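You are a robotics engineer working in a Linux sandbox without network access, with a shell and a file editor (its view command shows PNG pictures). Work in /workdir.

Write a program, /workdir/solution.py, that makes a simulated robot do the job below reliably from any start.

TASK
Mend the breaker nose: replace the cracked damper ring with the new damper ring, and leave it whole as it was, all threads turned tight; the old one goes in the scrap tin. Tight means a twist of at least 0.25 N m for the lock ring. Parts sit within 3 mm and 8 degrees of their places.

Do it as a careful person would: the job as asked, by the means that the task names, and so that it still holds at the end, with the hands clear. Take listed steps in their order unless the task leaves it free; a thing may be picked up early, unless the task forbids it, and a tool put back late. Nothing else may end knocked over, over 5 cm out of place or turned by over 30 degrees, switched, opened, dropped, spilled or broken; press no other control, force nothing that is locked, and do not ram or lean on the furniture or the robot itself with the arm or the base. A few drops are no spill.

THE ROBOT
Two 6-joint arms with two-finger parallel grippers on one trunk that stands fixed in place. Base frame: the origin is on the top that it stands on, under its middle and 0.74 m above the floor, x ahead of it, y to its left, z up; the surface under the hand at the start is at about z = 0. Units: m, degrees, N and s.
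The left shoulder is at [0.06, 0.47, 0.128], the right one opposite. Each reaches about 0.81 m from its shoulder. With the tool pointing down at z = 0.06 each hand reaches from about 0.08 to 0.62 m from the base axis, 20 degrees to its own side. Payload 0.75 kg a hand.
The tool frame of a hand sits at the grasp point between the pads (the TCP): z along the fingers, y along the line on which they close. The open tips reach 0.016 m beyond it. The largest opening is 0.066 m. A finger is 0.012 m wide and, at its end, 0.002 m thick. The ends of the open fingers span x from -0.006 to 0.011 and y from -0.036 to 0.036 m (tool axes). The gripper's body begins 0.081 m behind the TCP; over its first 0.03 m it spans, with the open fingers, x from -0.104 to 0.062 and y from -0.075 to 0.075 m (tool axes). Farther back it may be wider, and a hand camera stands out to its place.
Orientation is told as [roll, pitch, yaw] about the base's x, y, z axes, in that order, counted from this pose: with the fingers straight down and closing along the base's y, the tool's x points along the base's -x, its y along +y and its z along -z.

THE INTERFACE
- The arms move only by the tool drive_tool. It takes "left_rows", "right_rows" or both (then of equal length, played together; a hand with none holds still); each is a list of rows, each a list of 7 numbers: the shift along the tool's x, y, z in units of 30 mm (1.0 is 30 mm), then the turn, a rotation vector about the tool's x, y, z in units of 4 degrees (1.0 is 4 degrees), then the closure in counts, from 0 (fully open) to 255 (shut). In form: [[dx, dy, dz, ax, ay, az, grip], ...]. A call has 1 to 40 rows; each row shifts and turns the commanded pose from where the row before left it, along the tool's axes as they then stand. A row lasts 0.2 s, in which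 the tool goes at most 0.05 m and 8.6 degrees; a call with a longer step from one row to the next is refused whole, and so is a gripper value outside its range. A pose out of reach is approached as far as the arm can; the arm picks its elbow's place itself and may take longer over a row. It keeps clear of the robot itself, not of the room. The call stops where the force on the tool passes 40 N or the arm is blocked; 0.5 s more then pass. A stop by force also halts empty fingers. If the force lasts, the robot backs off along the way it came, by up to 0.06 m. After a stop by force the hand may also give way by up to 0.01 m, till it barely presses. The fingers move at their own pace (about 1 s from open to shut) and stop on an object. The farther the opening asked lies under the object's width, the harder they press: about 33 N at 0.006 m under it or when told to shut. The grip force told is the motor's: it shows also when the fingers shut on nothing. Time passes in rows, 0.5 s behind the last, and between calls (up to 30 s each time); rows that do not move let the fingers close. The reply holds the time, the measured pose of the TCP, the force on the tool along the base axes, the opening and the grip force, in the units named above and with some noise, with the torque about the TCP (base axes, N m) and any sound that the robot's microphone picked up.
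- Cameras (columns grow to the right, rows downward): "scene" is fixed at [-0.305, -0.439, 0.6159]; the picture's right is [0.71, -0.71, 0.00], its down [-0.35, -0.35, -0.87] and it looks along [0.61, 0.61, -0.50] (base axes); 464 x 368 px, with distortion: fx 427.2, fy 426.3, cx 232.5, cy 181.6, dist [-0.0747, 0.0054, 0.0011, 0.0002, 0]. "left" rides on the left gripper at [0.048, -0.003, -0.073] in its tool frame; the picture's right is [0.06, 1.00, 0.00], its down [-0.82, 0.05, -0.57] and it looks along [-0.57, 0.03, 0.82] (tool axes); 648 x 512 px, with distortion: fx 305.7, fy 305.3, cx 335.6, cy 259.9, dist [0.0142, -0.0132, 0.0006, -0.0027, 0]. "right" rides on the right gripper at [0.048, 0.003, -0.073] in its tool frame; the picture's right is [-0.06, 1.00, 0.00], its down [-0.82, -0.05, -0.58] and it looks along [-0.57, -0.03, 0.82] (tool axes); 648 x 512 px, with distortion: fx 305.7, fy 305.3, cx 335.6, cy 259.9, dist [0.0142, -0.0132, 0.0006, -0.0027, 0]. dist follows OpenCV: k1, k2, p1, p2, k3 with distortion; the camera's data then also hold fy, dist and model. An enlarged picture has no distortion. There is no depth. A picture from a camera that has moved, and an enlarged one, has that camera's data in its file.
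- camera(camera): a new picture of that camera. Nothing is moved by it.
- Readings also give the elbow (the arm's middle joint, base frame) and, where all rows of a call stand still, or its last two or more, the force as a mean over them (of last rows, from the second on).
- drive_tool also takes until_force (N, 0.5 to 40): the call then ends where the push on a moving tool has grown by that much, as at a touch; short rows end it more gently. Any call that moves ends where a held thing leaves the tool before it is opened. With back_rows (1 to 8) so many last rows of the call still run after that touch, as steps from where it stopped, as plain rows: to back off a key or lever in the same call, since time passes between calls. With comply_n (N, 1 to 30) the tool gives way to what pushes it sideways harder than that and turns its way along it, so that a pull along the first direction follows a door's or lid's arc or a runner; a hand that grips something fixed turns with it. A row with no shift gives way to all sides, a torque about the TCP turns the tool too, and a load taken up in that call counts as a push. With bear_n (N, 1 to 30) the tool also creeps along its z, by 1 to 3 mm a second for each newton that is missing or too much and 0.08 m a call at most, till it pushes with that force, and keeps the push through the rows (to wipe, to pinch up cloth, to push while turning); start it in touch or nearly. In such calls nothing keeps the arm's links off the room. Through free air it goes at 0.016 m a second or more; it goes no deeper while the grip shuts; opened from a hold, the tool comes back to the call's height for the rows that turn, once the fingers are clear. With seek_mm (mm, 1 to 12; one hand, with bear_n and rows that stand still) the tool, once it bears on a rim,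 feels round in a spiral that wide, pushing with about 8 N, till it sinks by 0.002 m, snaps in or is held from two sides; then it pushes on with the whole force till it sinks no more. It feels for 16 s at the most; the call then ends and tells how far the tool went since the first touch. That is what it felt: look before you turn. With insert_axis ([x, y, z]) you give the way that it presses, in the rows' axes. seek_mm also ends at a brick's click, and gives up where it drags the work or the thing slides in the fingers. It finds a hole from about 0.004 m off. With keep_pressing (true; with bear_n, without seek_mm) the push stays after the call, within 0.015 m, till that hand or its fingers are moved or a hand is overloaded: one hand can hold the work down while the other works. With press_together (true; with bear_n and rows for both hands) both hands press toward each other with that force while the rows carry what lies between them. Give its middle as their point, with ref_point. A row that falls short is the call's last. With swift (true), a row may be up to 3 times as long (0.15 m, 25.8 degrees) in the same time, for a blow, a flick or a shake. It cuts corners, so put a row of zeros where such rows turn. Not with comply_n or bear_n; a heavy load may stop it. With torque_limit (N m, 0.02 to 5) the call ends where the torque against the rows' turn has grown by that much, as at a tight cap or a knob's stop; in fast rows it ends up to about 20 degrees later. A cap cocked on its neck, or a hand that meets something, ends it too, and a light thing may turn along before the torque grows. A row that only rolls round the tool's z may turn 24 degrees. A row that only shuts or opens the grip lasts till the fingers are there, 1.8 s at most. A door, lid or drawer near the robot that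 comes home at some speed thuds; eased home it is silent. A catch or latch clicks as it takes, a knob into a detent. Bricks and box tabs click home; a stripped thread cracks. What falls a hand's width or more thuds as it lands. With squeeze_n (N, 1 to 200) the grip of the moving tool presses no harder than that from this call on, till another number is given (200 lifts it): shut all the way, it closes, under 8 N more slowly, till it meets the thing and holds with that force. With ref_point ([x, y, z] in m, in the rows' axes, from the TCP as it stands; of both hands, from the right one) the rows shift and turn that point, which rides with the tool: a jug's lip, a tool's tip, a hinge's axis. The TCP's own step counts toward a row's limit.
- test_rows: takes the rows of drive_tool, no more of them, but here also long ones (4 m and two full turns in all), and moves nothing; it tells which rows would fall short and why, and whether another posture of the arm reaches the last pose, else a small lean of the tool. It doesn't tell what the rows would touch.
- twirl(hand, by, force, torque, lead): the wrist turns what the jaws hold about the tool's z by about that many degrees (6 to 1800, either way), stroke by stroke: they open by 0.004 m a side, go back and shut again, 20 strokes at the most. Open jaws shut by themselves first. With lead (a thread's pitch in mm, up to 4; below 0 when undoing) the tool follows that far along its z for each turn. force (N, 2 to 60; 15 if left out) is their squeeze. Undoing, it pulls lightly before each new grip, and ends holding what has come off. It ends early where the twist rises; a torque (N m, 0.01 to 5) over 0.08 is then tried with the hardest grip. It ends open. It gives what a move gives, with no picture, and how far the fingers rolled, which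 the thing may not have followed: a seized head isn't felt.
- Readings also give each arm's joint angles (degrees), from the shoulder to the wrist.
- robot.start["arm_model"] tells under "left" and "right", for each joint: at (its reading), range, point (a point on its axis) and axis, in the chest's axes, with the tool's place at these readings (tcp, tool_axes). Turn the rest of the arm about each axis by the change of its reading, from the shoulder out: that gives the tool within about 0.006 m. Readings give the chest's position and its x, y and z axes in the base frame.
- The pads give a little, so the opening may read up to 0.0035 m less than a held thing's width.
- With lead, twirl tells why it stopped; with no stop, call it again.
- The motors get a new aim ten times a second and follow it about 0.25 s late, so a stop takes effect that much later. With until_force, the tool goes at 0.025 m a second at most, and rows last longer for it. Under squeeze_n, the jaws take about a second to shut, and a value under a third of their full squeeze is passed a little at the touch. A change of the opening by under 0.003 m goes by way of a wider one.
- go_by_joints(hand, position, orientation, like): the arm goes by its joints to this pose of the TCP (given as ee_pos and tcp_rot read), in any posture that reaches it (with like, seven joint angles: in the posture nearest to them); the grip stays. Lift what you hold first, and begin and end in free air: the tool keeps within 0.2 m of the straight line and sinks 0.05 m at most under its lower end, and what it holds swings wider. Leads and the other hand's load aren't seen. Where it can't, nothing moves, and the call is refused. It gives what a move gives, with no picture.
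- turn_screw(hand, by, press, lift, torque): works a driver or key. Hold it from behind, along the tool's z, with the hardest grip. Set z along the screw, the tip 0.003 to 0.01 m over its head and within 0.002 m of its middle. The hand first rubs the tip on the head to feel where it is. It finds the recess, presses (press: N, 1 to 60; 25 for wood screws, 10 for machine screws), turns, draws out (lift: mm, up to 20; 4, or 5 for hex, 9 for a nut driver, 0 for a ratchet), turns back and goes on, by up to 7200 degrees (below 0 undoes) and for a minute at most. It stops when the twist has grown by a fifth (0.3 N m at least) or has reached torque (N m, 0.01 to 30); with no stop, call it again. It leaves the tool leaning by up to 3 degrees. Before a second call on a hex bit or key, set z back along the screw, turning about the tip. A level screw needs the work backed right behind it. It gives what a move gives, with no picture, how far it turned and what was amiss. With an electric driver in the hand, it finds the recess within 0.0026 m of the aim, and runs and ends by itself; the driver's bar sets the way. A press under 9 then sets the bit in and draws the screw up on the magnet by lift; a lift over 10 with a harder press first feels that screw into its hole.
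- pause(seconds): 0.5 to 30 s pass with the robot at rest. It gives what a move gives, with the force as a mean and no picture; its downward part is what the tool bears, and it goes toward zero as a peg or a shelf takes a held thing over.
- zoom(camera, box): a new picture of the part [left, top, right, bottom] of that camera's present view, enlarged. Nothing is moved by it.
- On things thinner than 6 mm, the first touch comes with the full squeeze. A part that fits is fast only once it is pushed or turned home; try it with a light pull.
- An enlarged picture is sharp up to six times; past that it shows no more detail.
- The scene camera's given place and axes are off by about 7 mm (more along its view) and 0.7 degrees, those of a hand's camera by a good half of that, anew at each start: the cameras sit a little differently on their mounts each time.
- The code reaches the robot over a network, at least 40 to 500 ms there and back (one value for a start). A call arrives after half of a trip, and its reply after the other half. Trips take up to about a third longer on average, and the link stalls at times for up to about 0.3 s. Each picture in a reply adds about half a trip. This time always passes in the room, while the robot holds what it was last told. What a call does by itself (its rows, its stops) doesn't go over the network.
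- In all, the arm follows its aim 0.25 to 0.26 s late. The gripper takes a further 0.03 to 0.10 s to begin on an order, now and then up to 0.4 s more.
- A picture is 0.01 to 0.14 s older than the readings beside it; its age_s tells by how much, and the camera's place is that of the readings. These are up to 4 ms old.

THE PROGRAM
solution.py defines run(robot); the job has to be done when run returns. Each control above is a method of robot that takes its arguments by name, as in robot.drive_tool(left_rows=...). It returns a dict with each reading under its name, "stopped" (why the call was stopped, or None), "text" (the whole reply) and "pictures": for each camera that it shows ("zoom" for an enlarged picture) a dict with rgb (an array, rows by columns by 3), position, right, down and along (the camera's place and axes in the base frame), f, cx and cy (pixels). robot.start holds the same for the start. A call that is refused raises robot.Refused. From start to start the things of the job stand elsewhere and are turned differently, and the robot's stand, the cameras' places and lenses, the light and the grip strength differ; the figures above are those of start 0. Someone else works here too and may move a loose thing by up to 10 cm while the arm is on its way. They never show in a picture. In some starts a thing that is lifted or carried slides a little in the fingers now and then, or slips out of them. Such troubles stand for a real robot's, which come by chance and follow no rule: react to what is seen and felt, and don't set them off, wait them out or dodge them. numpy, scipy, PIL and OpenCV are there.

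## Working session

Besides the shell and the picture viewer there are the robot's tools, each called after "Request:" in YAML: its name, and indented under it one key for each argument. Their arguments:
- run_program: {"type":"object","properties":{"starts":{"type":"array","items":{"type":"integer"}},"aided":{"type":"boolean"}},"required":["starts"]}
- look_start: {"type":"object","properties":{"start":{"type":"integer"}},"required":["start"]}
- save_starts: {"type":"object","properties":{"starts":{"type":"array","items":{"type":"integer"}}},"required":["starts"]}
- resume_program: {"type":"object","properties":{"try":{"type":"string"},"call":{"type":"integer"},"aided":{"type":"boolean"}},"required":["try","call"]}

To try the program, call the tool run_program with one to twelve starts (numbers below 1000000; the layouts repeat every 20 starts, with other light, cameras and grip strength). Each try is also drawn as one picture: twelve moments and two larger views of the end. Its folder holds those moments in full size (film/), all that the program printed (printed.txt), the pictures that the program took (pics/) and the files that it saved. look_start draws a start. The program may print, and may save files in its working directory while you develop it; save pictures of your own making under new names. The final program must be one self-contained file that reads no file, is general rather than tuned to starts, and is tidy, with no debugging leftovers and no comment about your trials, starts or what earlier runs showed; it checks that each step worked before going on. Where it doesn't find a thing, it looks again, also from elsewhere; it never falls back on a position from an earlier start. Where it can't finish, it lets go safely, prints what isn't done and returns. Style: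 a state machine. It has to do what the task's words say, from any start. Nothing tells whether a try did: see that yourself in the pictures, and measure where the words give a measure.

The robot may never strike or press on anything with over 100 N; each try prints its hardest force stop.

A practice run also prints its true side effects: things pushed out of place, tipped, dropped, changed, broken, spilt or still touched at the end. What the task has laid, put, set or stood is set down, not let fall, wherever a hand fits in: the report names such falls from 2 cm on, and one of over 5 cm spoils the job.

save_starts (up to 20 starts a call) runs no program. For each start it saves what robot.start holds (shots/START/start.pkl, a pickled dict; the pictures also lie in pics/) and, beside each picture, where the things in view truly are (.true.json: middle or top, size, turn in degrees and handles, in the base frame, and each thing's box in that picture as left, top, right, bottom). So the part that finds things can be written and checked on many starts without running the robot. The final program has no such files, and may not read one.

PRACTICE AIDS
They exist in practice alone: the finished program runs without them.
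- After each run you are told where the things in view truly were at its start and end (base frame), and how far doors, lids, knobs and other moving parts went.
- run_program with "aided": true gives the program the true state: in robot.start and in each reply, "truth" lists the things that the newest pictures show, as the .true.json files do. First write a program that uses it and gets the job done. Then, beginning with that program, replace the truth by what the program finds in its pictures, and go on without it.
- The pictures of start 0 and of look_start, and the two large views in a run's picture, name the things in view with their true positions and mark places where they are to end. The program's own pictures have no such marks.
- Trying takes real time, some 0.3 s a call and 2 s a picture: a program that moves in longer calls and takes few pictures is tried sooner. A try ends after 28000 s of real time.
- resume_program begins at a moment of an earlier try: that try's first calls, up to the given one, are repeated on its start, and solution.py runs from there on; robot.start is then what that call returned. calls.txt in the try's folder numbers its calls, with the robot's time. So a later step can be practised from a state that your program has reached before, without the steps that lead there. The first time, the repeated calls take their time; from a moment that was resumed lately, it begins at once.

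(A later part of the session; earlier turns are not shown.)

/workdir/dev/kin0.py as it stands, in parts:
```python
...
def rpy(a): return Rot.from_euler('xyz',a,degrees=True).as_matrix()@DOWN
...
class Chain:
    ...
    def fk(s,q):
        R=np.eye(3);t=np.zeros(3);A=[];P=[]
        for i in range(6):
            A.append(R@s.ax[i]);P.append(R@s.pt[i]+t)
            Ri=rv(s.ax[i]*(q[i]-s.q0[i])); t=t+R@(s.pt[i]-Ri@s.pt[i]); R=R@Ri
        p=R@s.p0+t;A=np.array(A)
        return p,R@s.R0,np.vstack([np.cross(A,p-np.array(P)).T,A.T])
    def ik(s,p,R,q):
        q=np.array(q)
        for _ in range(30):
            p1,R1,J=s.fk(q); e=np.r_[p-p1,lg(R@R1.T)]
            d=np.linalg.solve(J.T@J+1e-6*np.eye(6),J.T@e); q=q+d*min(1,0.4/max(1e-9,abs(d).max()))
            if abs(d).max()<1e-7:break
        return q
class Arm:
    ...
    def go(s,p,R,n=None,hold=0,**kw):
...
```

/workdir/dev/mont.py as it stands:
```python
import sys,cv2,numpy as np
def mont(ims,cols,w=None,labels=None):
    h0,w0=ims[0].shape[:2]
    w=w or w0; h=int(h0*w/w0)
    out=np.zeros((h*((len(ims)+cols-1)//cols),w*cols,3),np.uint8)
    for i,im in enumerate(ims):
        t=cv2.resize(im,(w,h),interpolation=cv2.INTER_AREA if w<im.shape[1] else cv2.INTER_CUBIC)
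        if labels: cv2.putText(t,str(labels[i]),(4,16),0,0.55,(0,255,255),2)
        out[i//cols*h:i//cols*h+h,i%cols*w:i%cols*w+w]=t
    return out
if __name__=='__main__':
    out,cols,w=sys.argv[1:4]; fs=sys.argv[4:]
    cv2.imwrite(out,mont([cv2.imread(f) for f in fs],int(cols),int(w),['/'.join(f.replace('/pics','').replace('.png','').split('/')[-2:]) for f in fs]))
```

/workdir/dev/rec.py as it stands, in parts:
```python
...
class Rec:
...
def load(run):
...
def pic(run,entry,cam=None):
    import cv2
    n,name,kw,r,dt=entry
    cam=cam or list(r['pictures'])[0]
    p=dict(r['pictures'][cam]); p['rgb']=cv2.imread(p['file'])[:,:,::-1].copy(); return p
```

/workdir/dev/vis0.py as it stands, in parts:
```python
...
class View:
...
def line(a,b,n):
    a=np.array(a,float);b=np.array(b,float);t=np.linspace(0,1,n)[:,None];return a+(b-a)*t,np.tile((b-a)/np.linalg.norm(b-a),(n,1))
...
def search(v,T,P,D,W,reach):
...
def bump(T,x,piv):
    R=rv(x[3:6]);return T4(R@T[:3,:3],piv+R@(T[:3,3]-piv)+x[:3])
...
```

View /workdir/v/a.png

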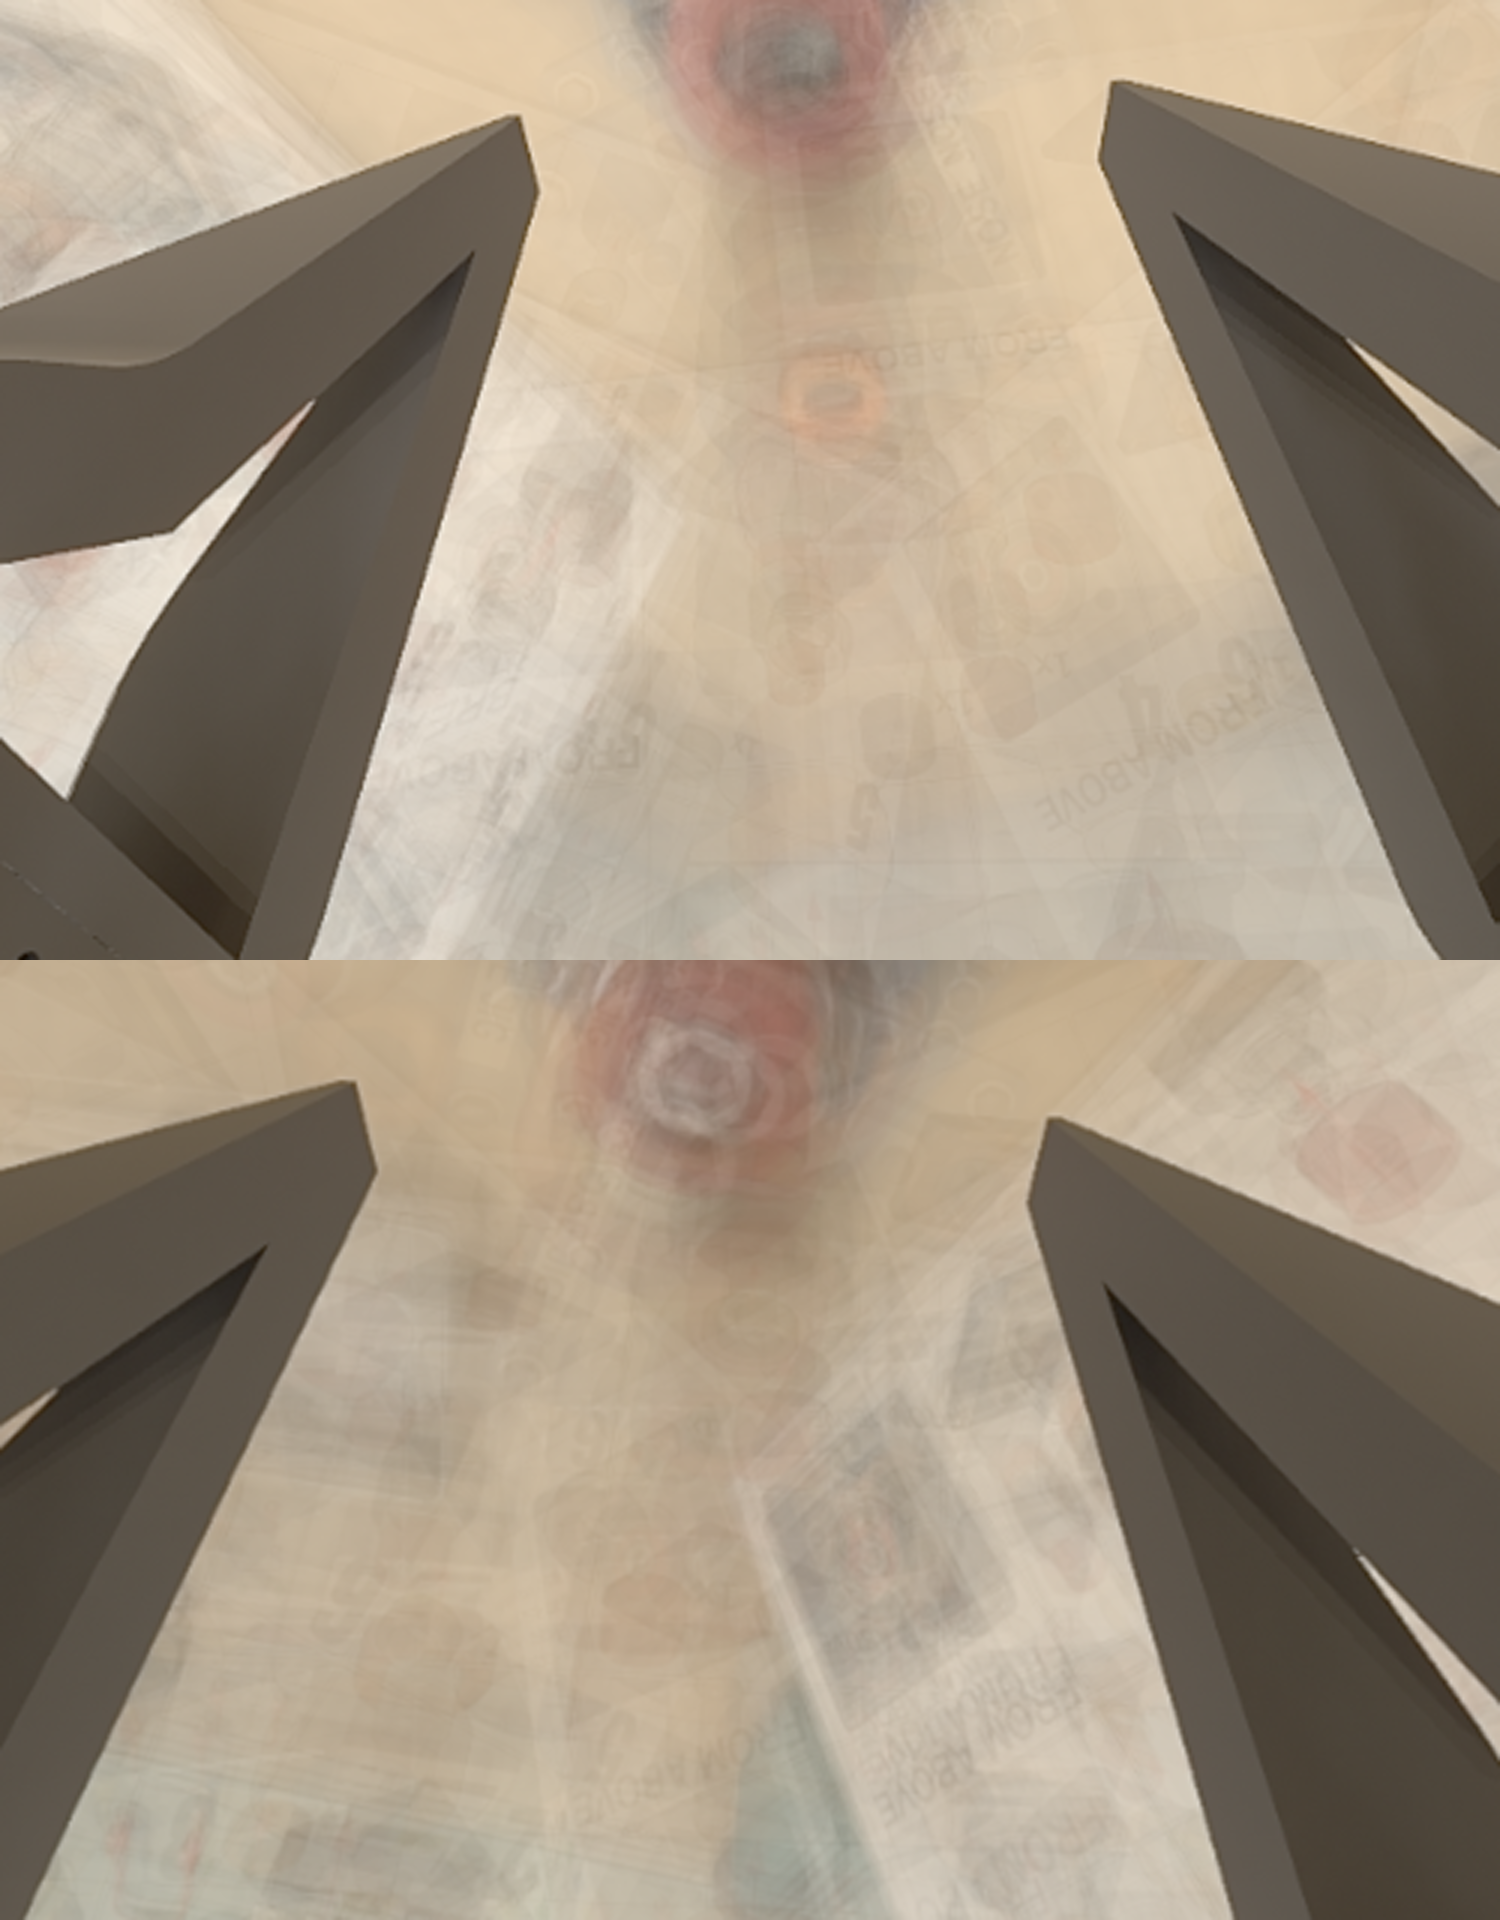

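```bash
cd /workdir; cat > solution.py <<'E'
import sys; sys.path.insert(0,'/workdir/dev')
from rec import Rec
from kin0 import *
def run(robot):
    robot=Rec(robot)
    L=Arm(robot,'left');R=Arm(robot,'right')
    L.go([0.2,0.33,0.25],rpy([0,0,-60]))
    R.go([0.2,-0.25,0.25],rpy([0,0,60]))
    for A in (L,R):
        for g in (0,60,120,180,230,0):
            A.grip=g;A.go(A.cp,A.cR);robot.camera(camera=A.side)
    A=R
    A.go([0.22,-0.01,0.21],rpy([0,0,70]),hold=3)
    q=A.ch.ik(A.cp,A.cR,A.q)
    for j,st in ((1,0.5),(2,0.3),(4,0.3),(0,0.15),(3,0.3),(5,0.3)):
        for k in [1,2,3,4,3,2,1,0,-1,-2,-3,-4,-2,0,4,-4,0]:
            p,Rm,_=A.ch.fk(q+np.radians(st*k)*np.eye(6)[j])
            A.go(p,Rm,hold=2)
    for i in range(3): A.go(p,Rm,hold=5)
    for i in range(3): robot.pause(seconds=2)
    for i in range(3): A.go(p,Rm,hold=5)
E
```

```text
(no output)
```

Request:
run_program:
  starts: [0,8,14]
  aided: true

```text
start 0: the program ran to its end; ended at 158 s after 138 calls; force stops 0; side effects: none; picture: runs/005_start0/film.png
truly, at the start (base frame, m): new damper ring middle [0.289, 0.136, 0.007], turned 169.0 degrees; thrust collar middle [0.285, 0.04, 0.084], turned -90.0 degrees; grip sleeve middle [0.285, 0.04, 0.105], turned -90.0 degrees; lock ring middle [0.285, 0.04, 0.127], turned -90.0 degrees; dust cap middle [0.285, 0.04, 0.145], turned -90.0 degrees; cracked damper ring middle [0.285, 0.04, 0.073], turned -90.0 degrees; scrap tin top [0.175, -0.059, 0.004], turned -86.0 degrees; scrap tin middle [0.175, -0.059, 0.018], turned -86.0 degrees; breaker leaflet middle [0.532, 0.169, 0.133], turned -88.0 degrees
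truly, at the end (base frame, m): new damper ring middle [0.289, 0.136, 0.007], turned 169.0 degrees; thrust collar middle [0.285, 0.04, 0.084], turned -90.0 degrees; grip sleeve middle [0.285, 0.04, 0.105], turned -90.0 degrees; lock ring middle [0.285, 0.04, 0.127], turned -90.0 degrees; dust cap middle [0.285, 0.04, 0.145], turned -90.0 degrees; cracked damper ring middle [0.285, 0.04, 0.073], turned -90.0 degrees; scrap tin top [0.175, -0.059, 0.004], turned -86.0 degrees; scrap tin middle [0.175, -0.059, 0.018], turned -86.0 degrees; extension bar middle [-0.015, 0.34, 0.009], turned -94.0 degrees; breaker leaflet middle [0.532, 0.169, 0.133], turned -88.0 degrees

start 8: the program ran to its end; ended at 178 s after 138 calls; force stops 1, the hardest at 40 N; side effects: none; picture: runs/005_start8/film.png
truly, at the start (base frame, m): new damper ring middle [0.306, 0.186, 0.007], turned -127.0 degrees; grip sleeve middle [0.235, -0.01, 0.105], turned -90.0 degrees; lock ring middle [0.235, -0.01, 0.127], turned -90.0 degrees; dust cap middle [0.235, -0.01, 0.145], turned -90.0 degrees; cracked damper ring middle [0.235, -0.01, 0.073], turned -90.0 degrees; scrap tin top [0.186, -0.251, 0.004], turned -130.0 degrees; breaker leaflet middle [0.502, 0.02, 0.133], turned -88.0 degrees; scrap tin middle [0.186, -0.251, 0.018], turned -130.0 degrees; demolition breaker middle [0.489, -0.424, 0.04], turned -90.0 degrees
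truly, at the end (base frame, m): new damper ring middle [0.306, 0.186, 0.007], turned -127.0 degrees; thrust collar middle [0.235, -0.01, 0.084], turned -90.0 degrees; grip sleeve middle [0.235, -0.01, 0.105], turned -90.0 degrees; lock ring middle [0.235, -0.01, 0.127], turned -90.0 degrees; dust cap middle [0.235, -0.01, 0.145], turned -90.0 degrees; cracked damper ring middle [0.235, -0.01, 0.073], turned -90.0 degrees; scrap tin top [0.186, -0.251, 0.004], turned -130.0 degrees; breaker leaflet middle [0.502, 0.02, 0.133], turned -88.0 degrees; scrap tin middle [0.186, -0.251, 0.018], turned -130.0 degrees; extension bar middle [-0.065, 0.29, 0.009], turned -94.0 degrees
STOP stopped in row 11 (left hand): the force on the tool passed its limit at 40 N (the readings are from after the stop); the commanded pose is now the measured one

start 14: the program ran to its end; ended at 185 s after 138 calls; force stops 0; side effects: none; picture: runs/005_start14/film.png
truly, at the start (base frame, m): new damper ring middle [0.247, -0.048, 0.007], turned -84.0 degrees; grip sleeve middle [0.185, 0.04, 0.105], turned -90.0 degrees; lock ring middle [0.185, 0.04, 0.127], turned -90.0 degrees; dust cap middle [0.185, 0.04, 0.145], turned -90.0 degrees; cracked damper ring middle [0.185, 0.04, 0.073], turned -90.0 degrees; scrap tin top [0.136, -0.202, 0.004], turned -61.0 degrees; breaker leaflet middle [0.428, 0.077, 0.133], turned -82.0 degrees; scrap tin middle [0.136, -0.202, 0.018], turned -61.0 degrees; demolition breaker middle [0.439, -0.374, 0.04], turned -90.0 degrees
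truly, at the end (base frame, m): new damper ring middle [0.247, -0.048, 0.007], turned -84.0 degrees; thrust collar middle [0.185, 0.04, 0.084], turned -90.0 degrees; grip sleeve middle [0.185, 0.04, 0.105], turned -90.0 degrees; lock ring middle [0.185, 0.04, 0.127], turned -90.0 degrees; dust cap middle [0.185, 0.04, 0.145], turned -90.0 degrees; cracked damper ring middle [0.185, 0.04, 0.073], turned -90.0 degrees; scrap tin top [0.136, -0.202, 0.004], turned -61.0 degrees; breaker leaflet middle [0.428, 0.077, 0.133], turned -82.0 degrees; scrap tin middle [0.136, -0.202, 0.018], turned -61.0 degrees; extension bar middle [-0.115, 0.34, 0.009], turned -94.0 degrees; demolition breaker middle [0.439, -0.374, 0.04], turned -90.0 degrees
```

```bash
cd /workdir; cat > dev/plot.py <<'E'
import numpy as np,cv2
COL=[(0,0,0),(0,0,255),(255,0,0),(0,160,0),(200,0,200),(0,160,200)]
def plot(series,title='',w=1900,h=260):
    im=np.full((h,w,3),255,'u1');lo=min(np.min(s) for s in series);hi=max(np.max(s) for s in series)+1e-9
    Y=lambda v:int(h-10-(v-lo)/(hi-lo)*(h-20))
    cv2.line(im,(0,Y(0)),(w,Y(0)),(200,200,200))
    for s,c in zip(series,COL):
        pts=np.array([(40+i*(w-50)//len(s),Y(v)) for i,v in enumerate(s)]);cv2.polylines(im,[pts],False,c,1,cv2.LINE_AA)
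        for p in pts:cv2.circle(im,tuple(p),2,c,-1)
    cv2.putText(im,f'{title} {hi:.2f}',(0,14),0,.5,0);cv2.putText(im,f'{lo:.2f}',(0,h-4),0,.5,0);im[-1]=0
    return im
E
cat > dev/a5.py <<'E'
import sys; sys.path.insert(0,'/workdir/dev')
from rec import *; from kin0 import *; from plot import *
run,L=load(sys.argv[1]);st=L[0][3];side='right'
ch=Chain(st,side); cp=np.array(st[side+'_ee_pos']); cR=rpy(st[side+'_tcp_rot']);Q=[];C=[];T=[]
for n,name,kw,r,dt in L:
    if name in('pause','drive_tool'):
        for row in kw.get(side+'_rows',[]):
            cp=cp+cR@np.array(row[:3])*0.03; cR=cR@rv(np.radians(row[3:6])*4)
        if n<27: continue
        p=np.array(r[side+'_ee_pos']);R=rpy(r[side+'_tcp_rot']);q=np.radians(r[side+'_joint angles'])[J6]
        p1,R1,J=ch.fk(q);w=np.r_[[1e4]*3,[573]*3];qi=q+np.linalg.lstsq(np.vstack([J*w[:,None],np.eye(6)*573]),np.r_[np.r_[p-p1,lg(R@R1.T)]*w,np.zeros(6)],rcond=None)[0]
        qc=ch.ik(cp,cR,q);F=np.array(r.get(side+'_mean force',r[side+'_force']))
        tau=np.r_[(J[:3,:3]).T@F,J[3:,3:].T@r[side+'_wrist_torque']]
        Q.append(np.degrees(qi));C.append(np.degrees(qc));T.append(tau)
Q,C,T=map(np.array,(Q,C,T))
cv2.imwrite('v/a.png',np.vstack([plot([C[:,j]-C[0,j],Q[:,j]-C[0,j],-T[:,j]/[3,3,3,1,1,1][j]],f'j{j+1}') for j in range(6)]))
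E
python3 dev/a5.py runs/005_start8
```

```text
(no output)
```

View /workdir/v/a.png

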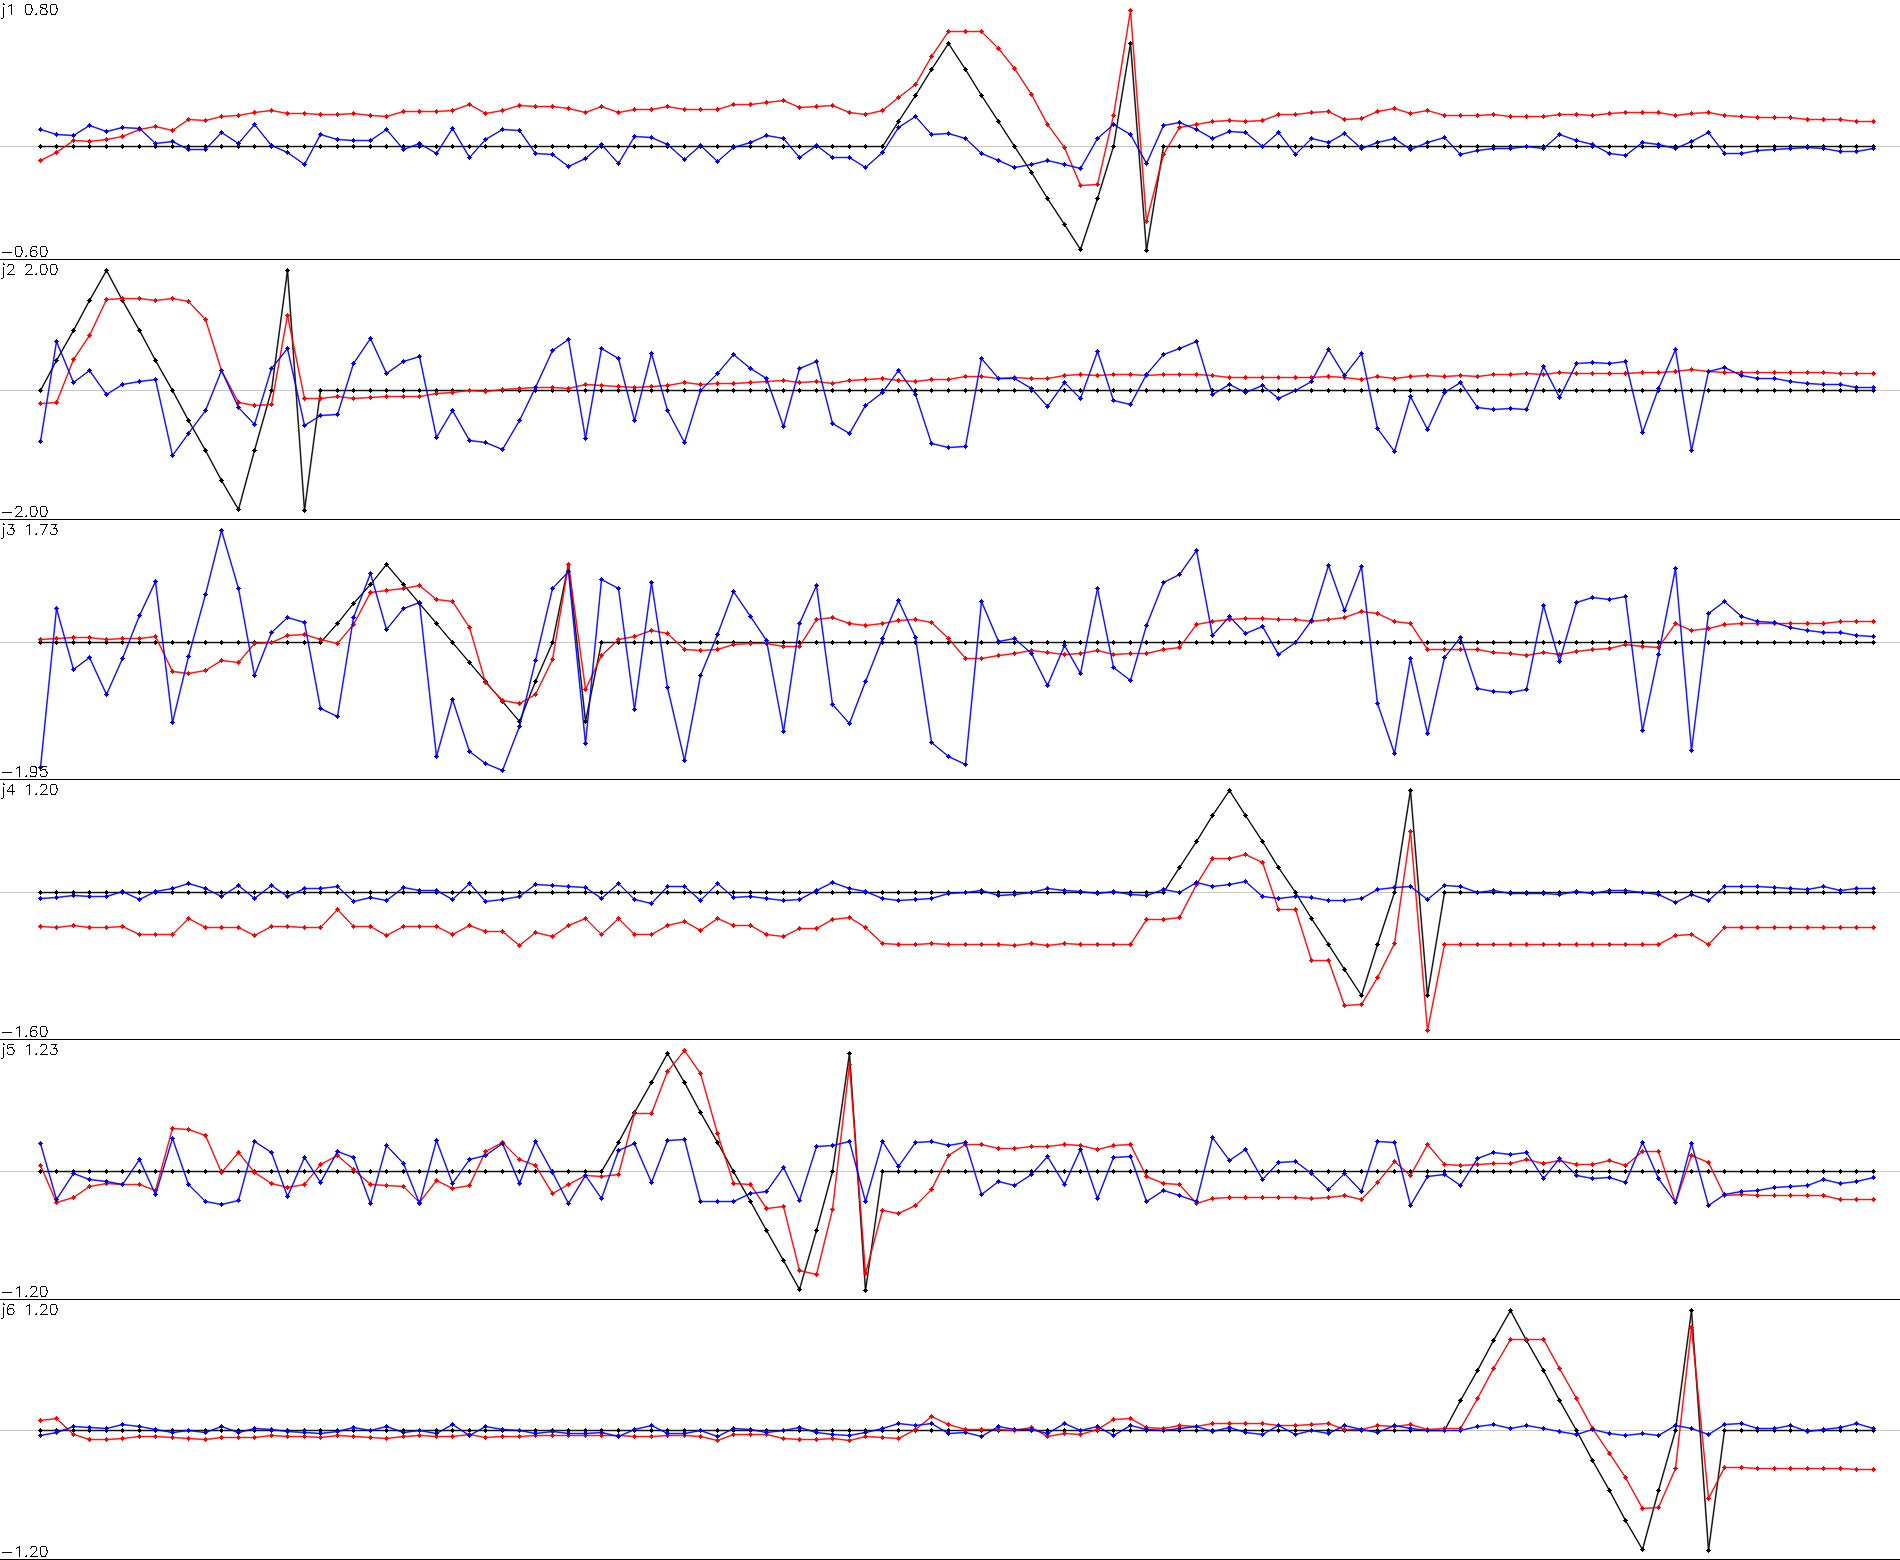

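```bash
cd /workdir; python3 - <<'E'
import sys; sys.path.insert(0,'/workdir/dev')
from rec import *
for rn in ('8','0','14'):
  run,L=load('runs/005_start'+rn)
  for e in L[1:16]:
    r=e[3]
    if 'left_force' in r: print(e[0],r['t'],r['left_ee_pos'],r['left_tcp_rot'],r['left_force'],r['left_wrist_torque'],r['left_joint angles'],r['left_grip_width'],r['stopped'] and r['text'][:200])
E
python3 dev/mont.py v/a.png 4 480 $(ls runs/005_start8/pics/*left.png) runs/005_start8/pics/000_scene.png; ls runs/005_start8/film
```

```text
1 3.4 [0.2069, 0.3186, 0.2328] [-1.6, 4.8, -59.2] [0.6, 4.0, -7.2] [-0.11, -0.07, -0.01] [45.5, -24.6, 0.0, 113.4, 0.4, 96.3, -13.6] 0.0658 t: 3.4
left_ee_pos: [0.2069, 0.3186, 0.2328]
left_tcp_rot: [-1.6, 4.8, -59.2]
left_force: [0.6, 4.0, -7.2]
left_wrist_torque: [-0.11, -0.07, -0.01]
left_grip_width: 0.0658
left_gripper_force: 0.1
left
2 5.9 [0.208, 0.3171, 0.2336] [-1.5, 4.5, -59.2] [-1.0, 5.1, -2.8] [0.19, 0.31, -0.02] [45.6, -24.6, 0.0, 113.3, 0.4, 96.1, -13.6] 0.0658 None
3 6.8 [0.208, 0.317, 0.2337] [-1.4, 4.4, -59.3] [-1.8, 4.6, -2.8] [0.22, 0.29, 0.0] [45.6, -24.6, 0.0, 113.3, 0.4, 96.1, -13.6] 0.0658 None
5 8.1 [0.2082, 0.3167, 0.2338] [-1.4, 4.3, -59.2] [1.2, 2.0, 0.2] [0.2, 0.28, -0.02] [45.6, -24.6, 0.0, 113.2, 0.3, 96.0, -13.5] 0.0501 None
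7 9.5 [0.2082, 0.3166, 0.2337] [-1.4, 4.3, -59.3] [-2.8, 5.6, -4.6] [-0.11, -0.06, 0.02] [45.6, -24.6, 0.0, 113.2, 0.4, 96.0, -13.6] 0.035 None
9 10.9 [0.2082, 0.3164, 0.2338] [-1.4, 4.3, -59.2] [-0.7, 3.7, -2.7] [-0.16, -0.15, -0.02] [45.7, -24.6, 0.0, 113.2, 0.4, 96.0, -13.5] 0.0188 None
11 12.3 [0.2082, 0.3163, 0.2339] [-1.4, 4.3, -59.2] [-0.6, 3.8, -2.3] [-0.15, -0.16, -0.02] [45.7, -24.6, 0.0, 113.1, 0.4, 96.0, -13.4] 0.0061 None
13 14.3 [0.2082, 0.3162, 0.2341] [-1.4, 4.3, -59.5] [-1.8, 2.2, -2.7] [-0.17, -0.14, 0.01] [45.7, -24.6, 0.0, 113.1, 0.3, 96.0, -13.7] 0.0655 None
15 15.4 [0.2082, 0.3162, 0.2342] [-1.4, 4.3, -59.5] [-2.2, 2.7, -2.3] [-0.16, -0.14, 0.0] [45.7, -24.6, 0.0, 113.1, 0.3, 96.0, -13.7] 0.0655 None
1 2.4 [0.2003, 0.3285, 0.2498] [0.1, 0.2, -59.8] [4.6, -6.2, 6.4] [0.24, 0.25, 0.01] [45.4, -30.0, 0.0, 113.9, -0.2, 96.3, -14.5] 0.066 None
2 4.7 [0.2002, 0.3293, 0.2488] [0.1, 0.2, -59.9] [5.2, -7.3, 5.6] [0.17, 0.19, 0.07] [45.2, -30.2, 0.0, 114.2, -0.2, 96.2, -14.7] 0.066 None
3 5.5 [0.2002, 0.3294, 0.2488] [0.1, 0.2, -59.9] [4.1, -6.7, 5.1] [0.2, 0.25, 0.02] [45.2, -30.2, 0.0, 114.2, -0.2, 96.2, -14.7] 0.066 None
5 6.5 [0.2001, 0.3294, 0.2487] [0.1, 0.2, -59.8] [4.5, -3.9, 1.7] [-0.07, -0.04, 0.02] [45.2, -30.2, 0.0, 114.2, -0.2, 96.2, -14.7] 0.05 None
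7 7.6 [0.2001, 0.3295, 0.2487] [0.1, 0.2, -59.8] [3.3, -3.5, 2.4] [-0.1, 0.0, 0.02] [45.2, -30.2, 0.0, 114.2, -0.2, 96.2, -14.7] 0.0353 None
9 8.6 [0.2, 0.3296, 0.2487] [0.1, 0.2, -59.8] [4.5, -3.1, 1.8] [-0.1, -0.02, 0.01] [45.2, -30.2, 0.0, 114.2, -0.2, 96.2, -14.7] 0.0188 None
11 9.7 [0.2002, 0.3297, 0.2487] [-0.2, 0.1, -59.8] [3.4, -6.0, 1.6] [0.01, -0.09, 0.03] [44.8, -30.2, 0.0, 114.2, 0.2, 96.2, -15.0] 0.0059 None
13 11.5 [0.2002, 0.3298, 0.2487] [-0.2, 0.1, -59.8] [-0.4, 0.0, 1.5] [0.08, 0.14, 0.02] [44.8, -30.2, 0.0, 114.2, 0.2, 96.2, -15.0] 0.0654 None
15 12.4 [0.2002, 0.3298, 0.2487] [-0.2, 0.1, -59.8] [0.2, 0.3, 0.3] [0.04, 0.04, 0.01] [44.8, -30.2, 0.0, 114.2, 0.2, 96.2, -15.0] 0.0654 None
1 3.0 [0.2019, 0.3289, 0.2517] [-0.2, -0.4, -59.8] [7.3, -7.8, 5.8] [-0.28, -0.28, 0.03] [44.6, -30.2, 0.0, 113.6, 0.3, 96.2, -15.3] 0.0659 None
2 5.6 [0.2013, 0.3301, 0.251] [-0.2, -0.3, -59.8] [5.6, -7.2, 4.6] [-0.28, -0.21, 0.02] [44.4, -30.3, 0.0, 113.9, 0.3, 96.2, -15.5] 0.0659 None
3 6.5 [0.2012, 0.3302, 0.2509] [-0.2, -0.3, -59.8] [4.9, -7.2, 4.4] [-0.24, -0.27, 0.05] [44.4, -30.3, 0.0, 113.9, 0.3, 96.2, -15.5] 0.0659 None
5 8.1 [0.2008, 0.3306, 0.2507] [-0.2, -0.3, -59.8] [7.3, -7.3, 7.5] [0.15, 0.11, 0.02] [44.4, -30.4, 0.0, 114.0, 0.3, 96.2, -15.5] 0.0498 None
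7 9.5 [0.2009, 0.3308, 0.2505] [-0.2, -0.3, -59.8] [4.0, -5.2, 2.8] [0.05, -0.05, 0.0] [44.3, -30.5, 0.0, 114.1, 0.3, 96.2, -15.5] 0.0351 None
9 11.2 [0.201, 0.331, 0.2505] [-0.3, -0.3, -59.7] [4.4, -4.9, 2.7] [0.01, -0.06, 0.05] [44.2, -30.5, 0.0, 114.1, 0.3, 96.2, -15.5] 0.0189 None
11 12.7 [0.2011, 0.3313, 0.2504] [-0.3, -0.3, -60.1] [4.0, -5.9, 3.1] [0.03, -0.05, 0.04] [44.2, -30.5, 0.0, 114.1, 0.3, 96.2, -16.0] 0.0061 None
13 14.8 [0.2008, 0.3318, 0.2502] [-0.3, -0.3, -60.1] [4.8, -3.7, 2.6] [0.05, 0.01, -0.03] [44.2, -30.6, 0.0, 114.2, 0.3, 96.2, -16.0] 0.0657 None
15 16.1 [0.2008, 0.3318, 0.2502] [-0.3, -0.3, -60.1] [3.4, -3.9, 1.9] [0.07, -0.02, -0.04] [44.2, -30.6, 0.0, 114.2, 0.3, 96.2, -15.9] 0.0657 None
00_0s.png
01_17s.png
02_29s.png
03_45s.png
04_60s.png
05_71s.png
06_86s.png
07_97s.png
08_115s.png
09_136s.png
10_151s.png
11_178s.png
```

View /workdir/v/a.png

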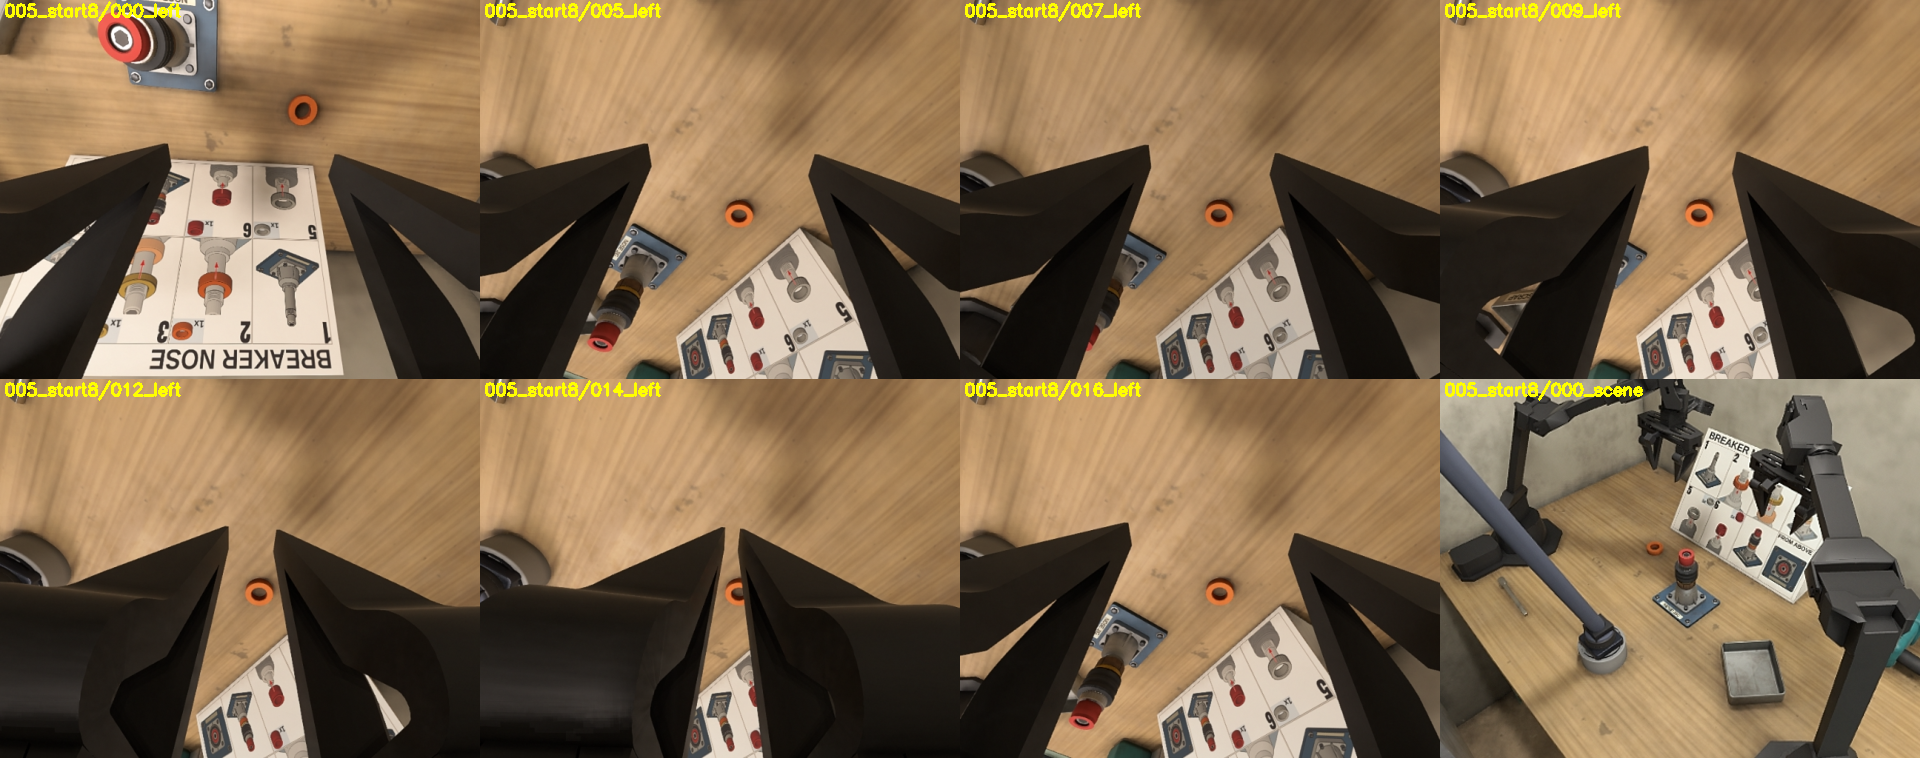

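```bash
cd /workdir; cat > dev/a6.py <<'E'
import sys; sys.path.insert(0,'/workdir/dev')
from rec import *; from kin0 import *; from vis0 import *; from mont import mont
import pickle
np.set_printoptions(precision=2,suppress=True,linewidth=200)
def model(d,w):
    xa,xb,gap,xc,xe,ye,th,yc,zb=np.array(d)*1e-3;o=[]
    for s in(-1,1):
        y=w/2+gap
        for a,b,n,t0,t1 in(((xa,y+th,.016),(xe,y+ye,-.015),20,.05,.9),((xb,y,zb),(xa,y,.016),10,.15,.85),((xc,y+yc,-.05),(xb,y,zb),24,0,.96)):
            a=np.array(a)*[1,s,1];b=np.array(b)*[1,s,1];P,D=line(a+(b-a)*t0,a+(b-a)*t1,n);o.append((P,-D*s))
    return np.vstack([a for a,b in o]),np.vstack([b for a,b in o])
run,L=load('runs/005_start8');st=L[0][3]
def mount(st,side):
    ch=Chain(st,side);return np.linalg.inv(T4(ch.R0,ch.p0))@View(dict(st['pictures'][side],rgb=np.zeros((2,2,3),'u1'))).T
X=mount(st,'right')@T4(np.eye(3),[-.0033,-.0004,-.0054])
def bp(u,v,y):
    d=X[:3,:3]@[(u/3+74-335.6)/305.7,(v/3+170-259.9)/305.3,1];return (X[:3,3]+d*(y-X[1,3])/d[1])*1e3
print(bp(520,117,-.033),bp(538,190,-.033),bp(312,960,-.033),bp(0,308,-.045),bp(0,308,-.05));print(bp(1112,81,.033),bp(1100,160,.033),bp(1410,910,.033),bp(1500,175,.045))
G=[]
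for rn in('8','0','14'):
    run,L=load('runs/005_start'+rn)
    for side in('left','right'):
        g=dict(X=mount(L[0][3],side),v=[],n=rn+side)
        for a,e in zip(L,L[1:]):
            if side in e[3]['pictures'] and a[3][side+'_grip_width']>.01: g['v'].append((View(pic(run,e)),a[3][side+'_grip_width']))
        G.append(g)
for s in range(20):
    st=pickle.load(open(f'shots/{s}/start.pkl','rb'))
    for side in('left','right'): G.append(dict(X=mount(st,side),v=[(View(st['pictures'][side]),st[side+'_grip_width'])],n=f's{s}{side}'))
d=np.array([5,-5,0,-20,20,10,1,0,16.])
if len(sys.argv)>1:d=np.array(eval(sys.argv[1]),float)
for g in G:
    v,w=g['v'][0];P,D=model(d,w);dark=cv2.GaussianBlur(np.clip(v.img.max(2),45,90),(0,0),3);best=(-1e9,)
    uv=v.px(P,g['X']);t=v.px(P+D*1e-4,g['X'])-uv;t/=np.linalg.norm(t,axis=1)[:,None];n=np.c_[-t[:,1],t[:,0]]
    sh=np.mgrid[-7:8,-7:8,-7:8].reshape(3,-1).T*.002;uv=v.px(P[None]-sh[:,None],g['X'])
    f=lambda m:cv2.remap(dark,m[...,0].astype('f4'),m[...,1].astype('f4'),1,borderMode=1)
    g['x']=np.r_[sh[(f(uv+4*n)-f(uv-4*n)).mean(1).argmax()],0,0,0]
pr=np.r_[[1/.004]*3,[1/.005]*3]
for reach in(16,12,8,5,3,2,2,2):
    H=np.eye(len(d))*.1;gg=np.zeros(len(d));ims=[]
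    for g in G:
        T=lambda x:bump(g['X'],x,g['X'][:3,3]);M=[search(v,T(g['x']),*model(d,w),np.ones((108,3)),reach) for v,w in g['v']]
        f=lambda x,dd:np.concatenate([((v.px(model(dd,w)[0],T(x))-m[0])*m[1]).sum(1) for (v,w),m in zip(g['v'],M)]);w=np.concatenate([m[2] for m in M])
        for it in range(3):
            r=f(g['x'],d);sg=reach/3;ww=w/(1+(r/sg)**2)**2/sg**2;Jx=np.array([(f(g['x']+e*1e-6,d)-r)/1e-6 for e in np.eye(6)]).T;A=Jx.T@(Jx*ww[:,None])+np.diag(pr**2)
            g['x']=g['x']-np.linalg.solve(A,Jx.T@(r*ww)+pr**2*g['x'])
        r=f(g['x'],d);Jd=np.array([(f(g['x'],d+e*1e-3)-r)/1e-3 for e in np.eye(len(d))]).T;B=Jx.T@(Jd*ww[:,None]);g['q']=np.mean((abs(r)<.7)*(w>0))
        H+=Jd.T@(Jd*ww[:,None])-B.T@np.linalg.solve(A,B);gg+=Jd.T@(r*ww)
        v,wd=g['v'][min(2,len(g['v'])-1)];im=v.rgb[:,:,::-1].copy()
        for u in v.px(model(d,wd)[0],T(g['x'])):cv2.circle(im,tuple(np.round(u).astype(int)),1,(0,255,0),-1)
        ims.append(im[150:450,120:540])
    d=d-np.linalg.solve(H,gg);print(d,np.mean([g['q'] for g in G]))
for g in G[:6]+[g for g in G if g['n'][:2] in('s6','s8','s0')]:print(g['n'],g['X'][:3,:3].T@g['x'][:3]*1e3,np.degrees(g['X'][:3,:3].T@g['x'][3:]),g['q'])
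x=np.array([g['x'] for g in G])*[1e3,1e3,1e3,57,57,57];print(x.mean(0),x.std(0),min(g['q'] for g in G))
cv2.imwrite('v/a.png',mont(ims[:12],4))
print(sorted({(g['v'][0][0].rgb.shape,g['v'][0][0].f[0],*g['v'][0][0].c) for g in G}))
E
python3 dev/a6.py
```

```text
[  8.52 -33.    17.61] [ -0.94 -33.    17.55] [-12.57 -33.   -55.28] [ 24.05 -45.   -36.94] [ 20.94 -50.   -32.51]
[ 8.65 33.   18.22] [-1.17 33.   18.15] [-12.81  33.   -53.81] [ 19.33  45.   -23.24]
[  7.04  -2.23   0.11 -15.86  21.39  -0.88   0.18   0.77  16.64] 0.12886473429951692
[  7.86  -1.78  -0.08 -18.88  21.72  -3.69   0.28   3.07  16.6 ] 0.3218196457326892
[  8.54  -1.48  -0.08 -21.43  21.87  -3.62   0.65   4.57  16.38] 0.5419082125603866
[  8.5   -1.5   -0.05 -23.25  21.76  -3.36   1.06   5.5   16.24] 0.6328502415458938
[  8.52  -1.38  -0.06 -24.51  21.65  -2.68   1.57   6.22  16.17] 0.663083735909823
[  8.36  -1.46  -0.06 -24.97  21.54  -2.58   1.72   6.41  16.14] 0.6785829307568438
[  8.2   -1.55  -0.06 -25.3   21.33  -2.32   1.93   6.54  16.13] 0.6838566827697263
[  8.14  -1.54  -0.07 -25.45  21.17  -2.07   2.11   6.61  16.12] 0.6892109500805152
8left [-1.27 -2.34  5.77] [ 0.    0.18 -0.2 ] 0.6648148148148149
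8right [-3.01  1.3  -7.17] [ 0.12 -0.06  0.14] 0.7444444444444445
0left [ 1.65 -0.09  3.8 ] [-0.21 -0.2  -0.15] 0.6722222222222223
0right [-2.06  2.69  3.21] [-0.02 -0.15  0.3 ] 0.6185185185185185
14left [ 1.65 -0.87 -6.04] [0.13 0.14 0.27] 0.762962962962963
14right [-1.91  0.95  1.33] [ 0.09 -0.35  0.39] 0.26851851851851855
s0left [ 1.55 -0.02  3.71] [-0.18 -0.13 -0.17] 0.6759259259259259
s0right [-2.16  2.81  3.04] [-0.01 -0.09  0.27] 0.7222222222222222
s6left [ 8.01 -6.53  7.69] [0.21 0.26 0.29] 0.8333333333333334
s6right [-2.09  7.6   0.68] [ 0.18 -0.18  0.18] 0.7129629629629629
s8left [-1.11 -2.38  5.83] [ 0.03  0.09 -0.17] 0.7037037037037037
s8right [-3.02  1.09 -6.77] [ 0.09 -0.06  0.14] 0.7685185185185185
[ 0.08  0.41 -2.08 -0.07  0.01  0.04] [3.68 2.98 5.21 0.2  0.17 0.23] 0.26851851851851855
[((512, 648, 3), np.float64(305.7), np.float64(335.6), np.float64(259.9))]
```

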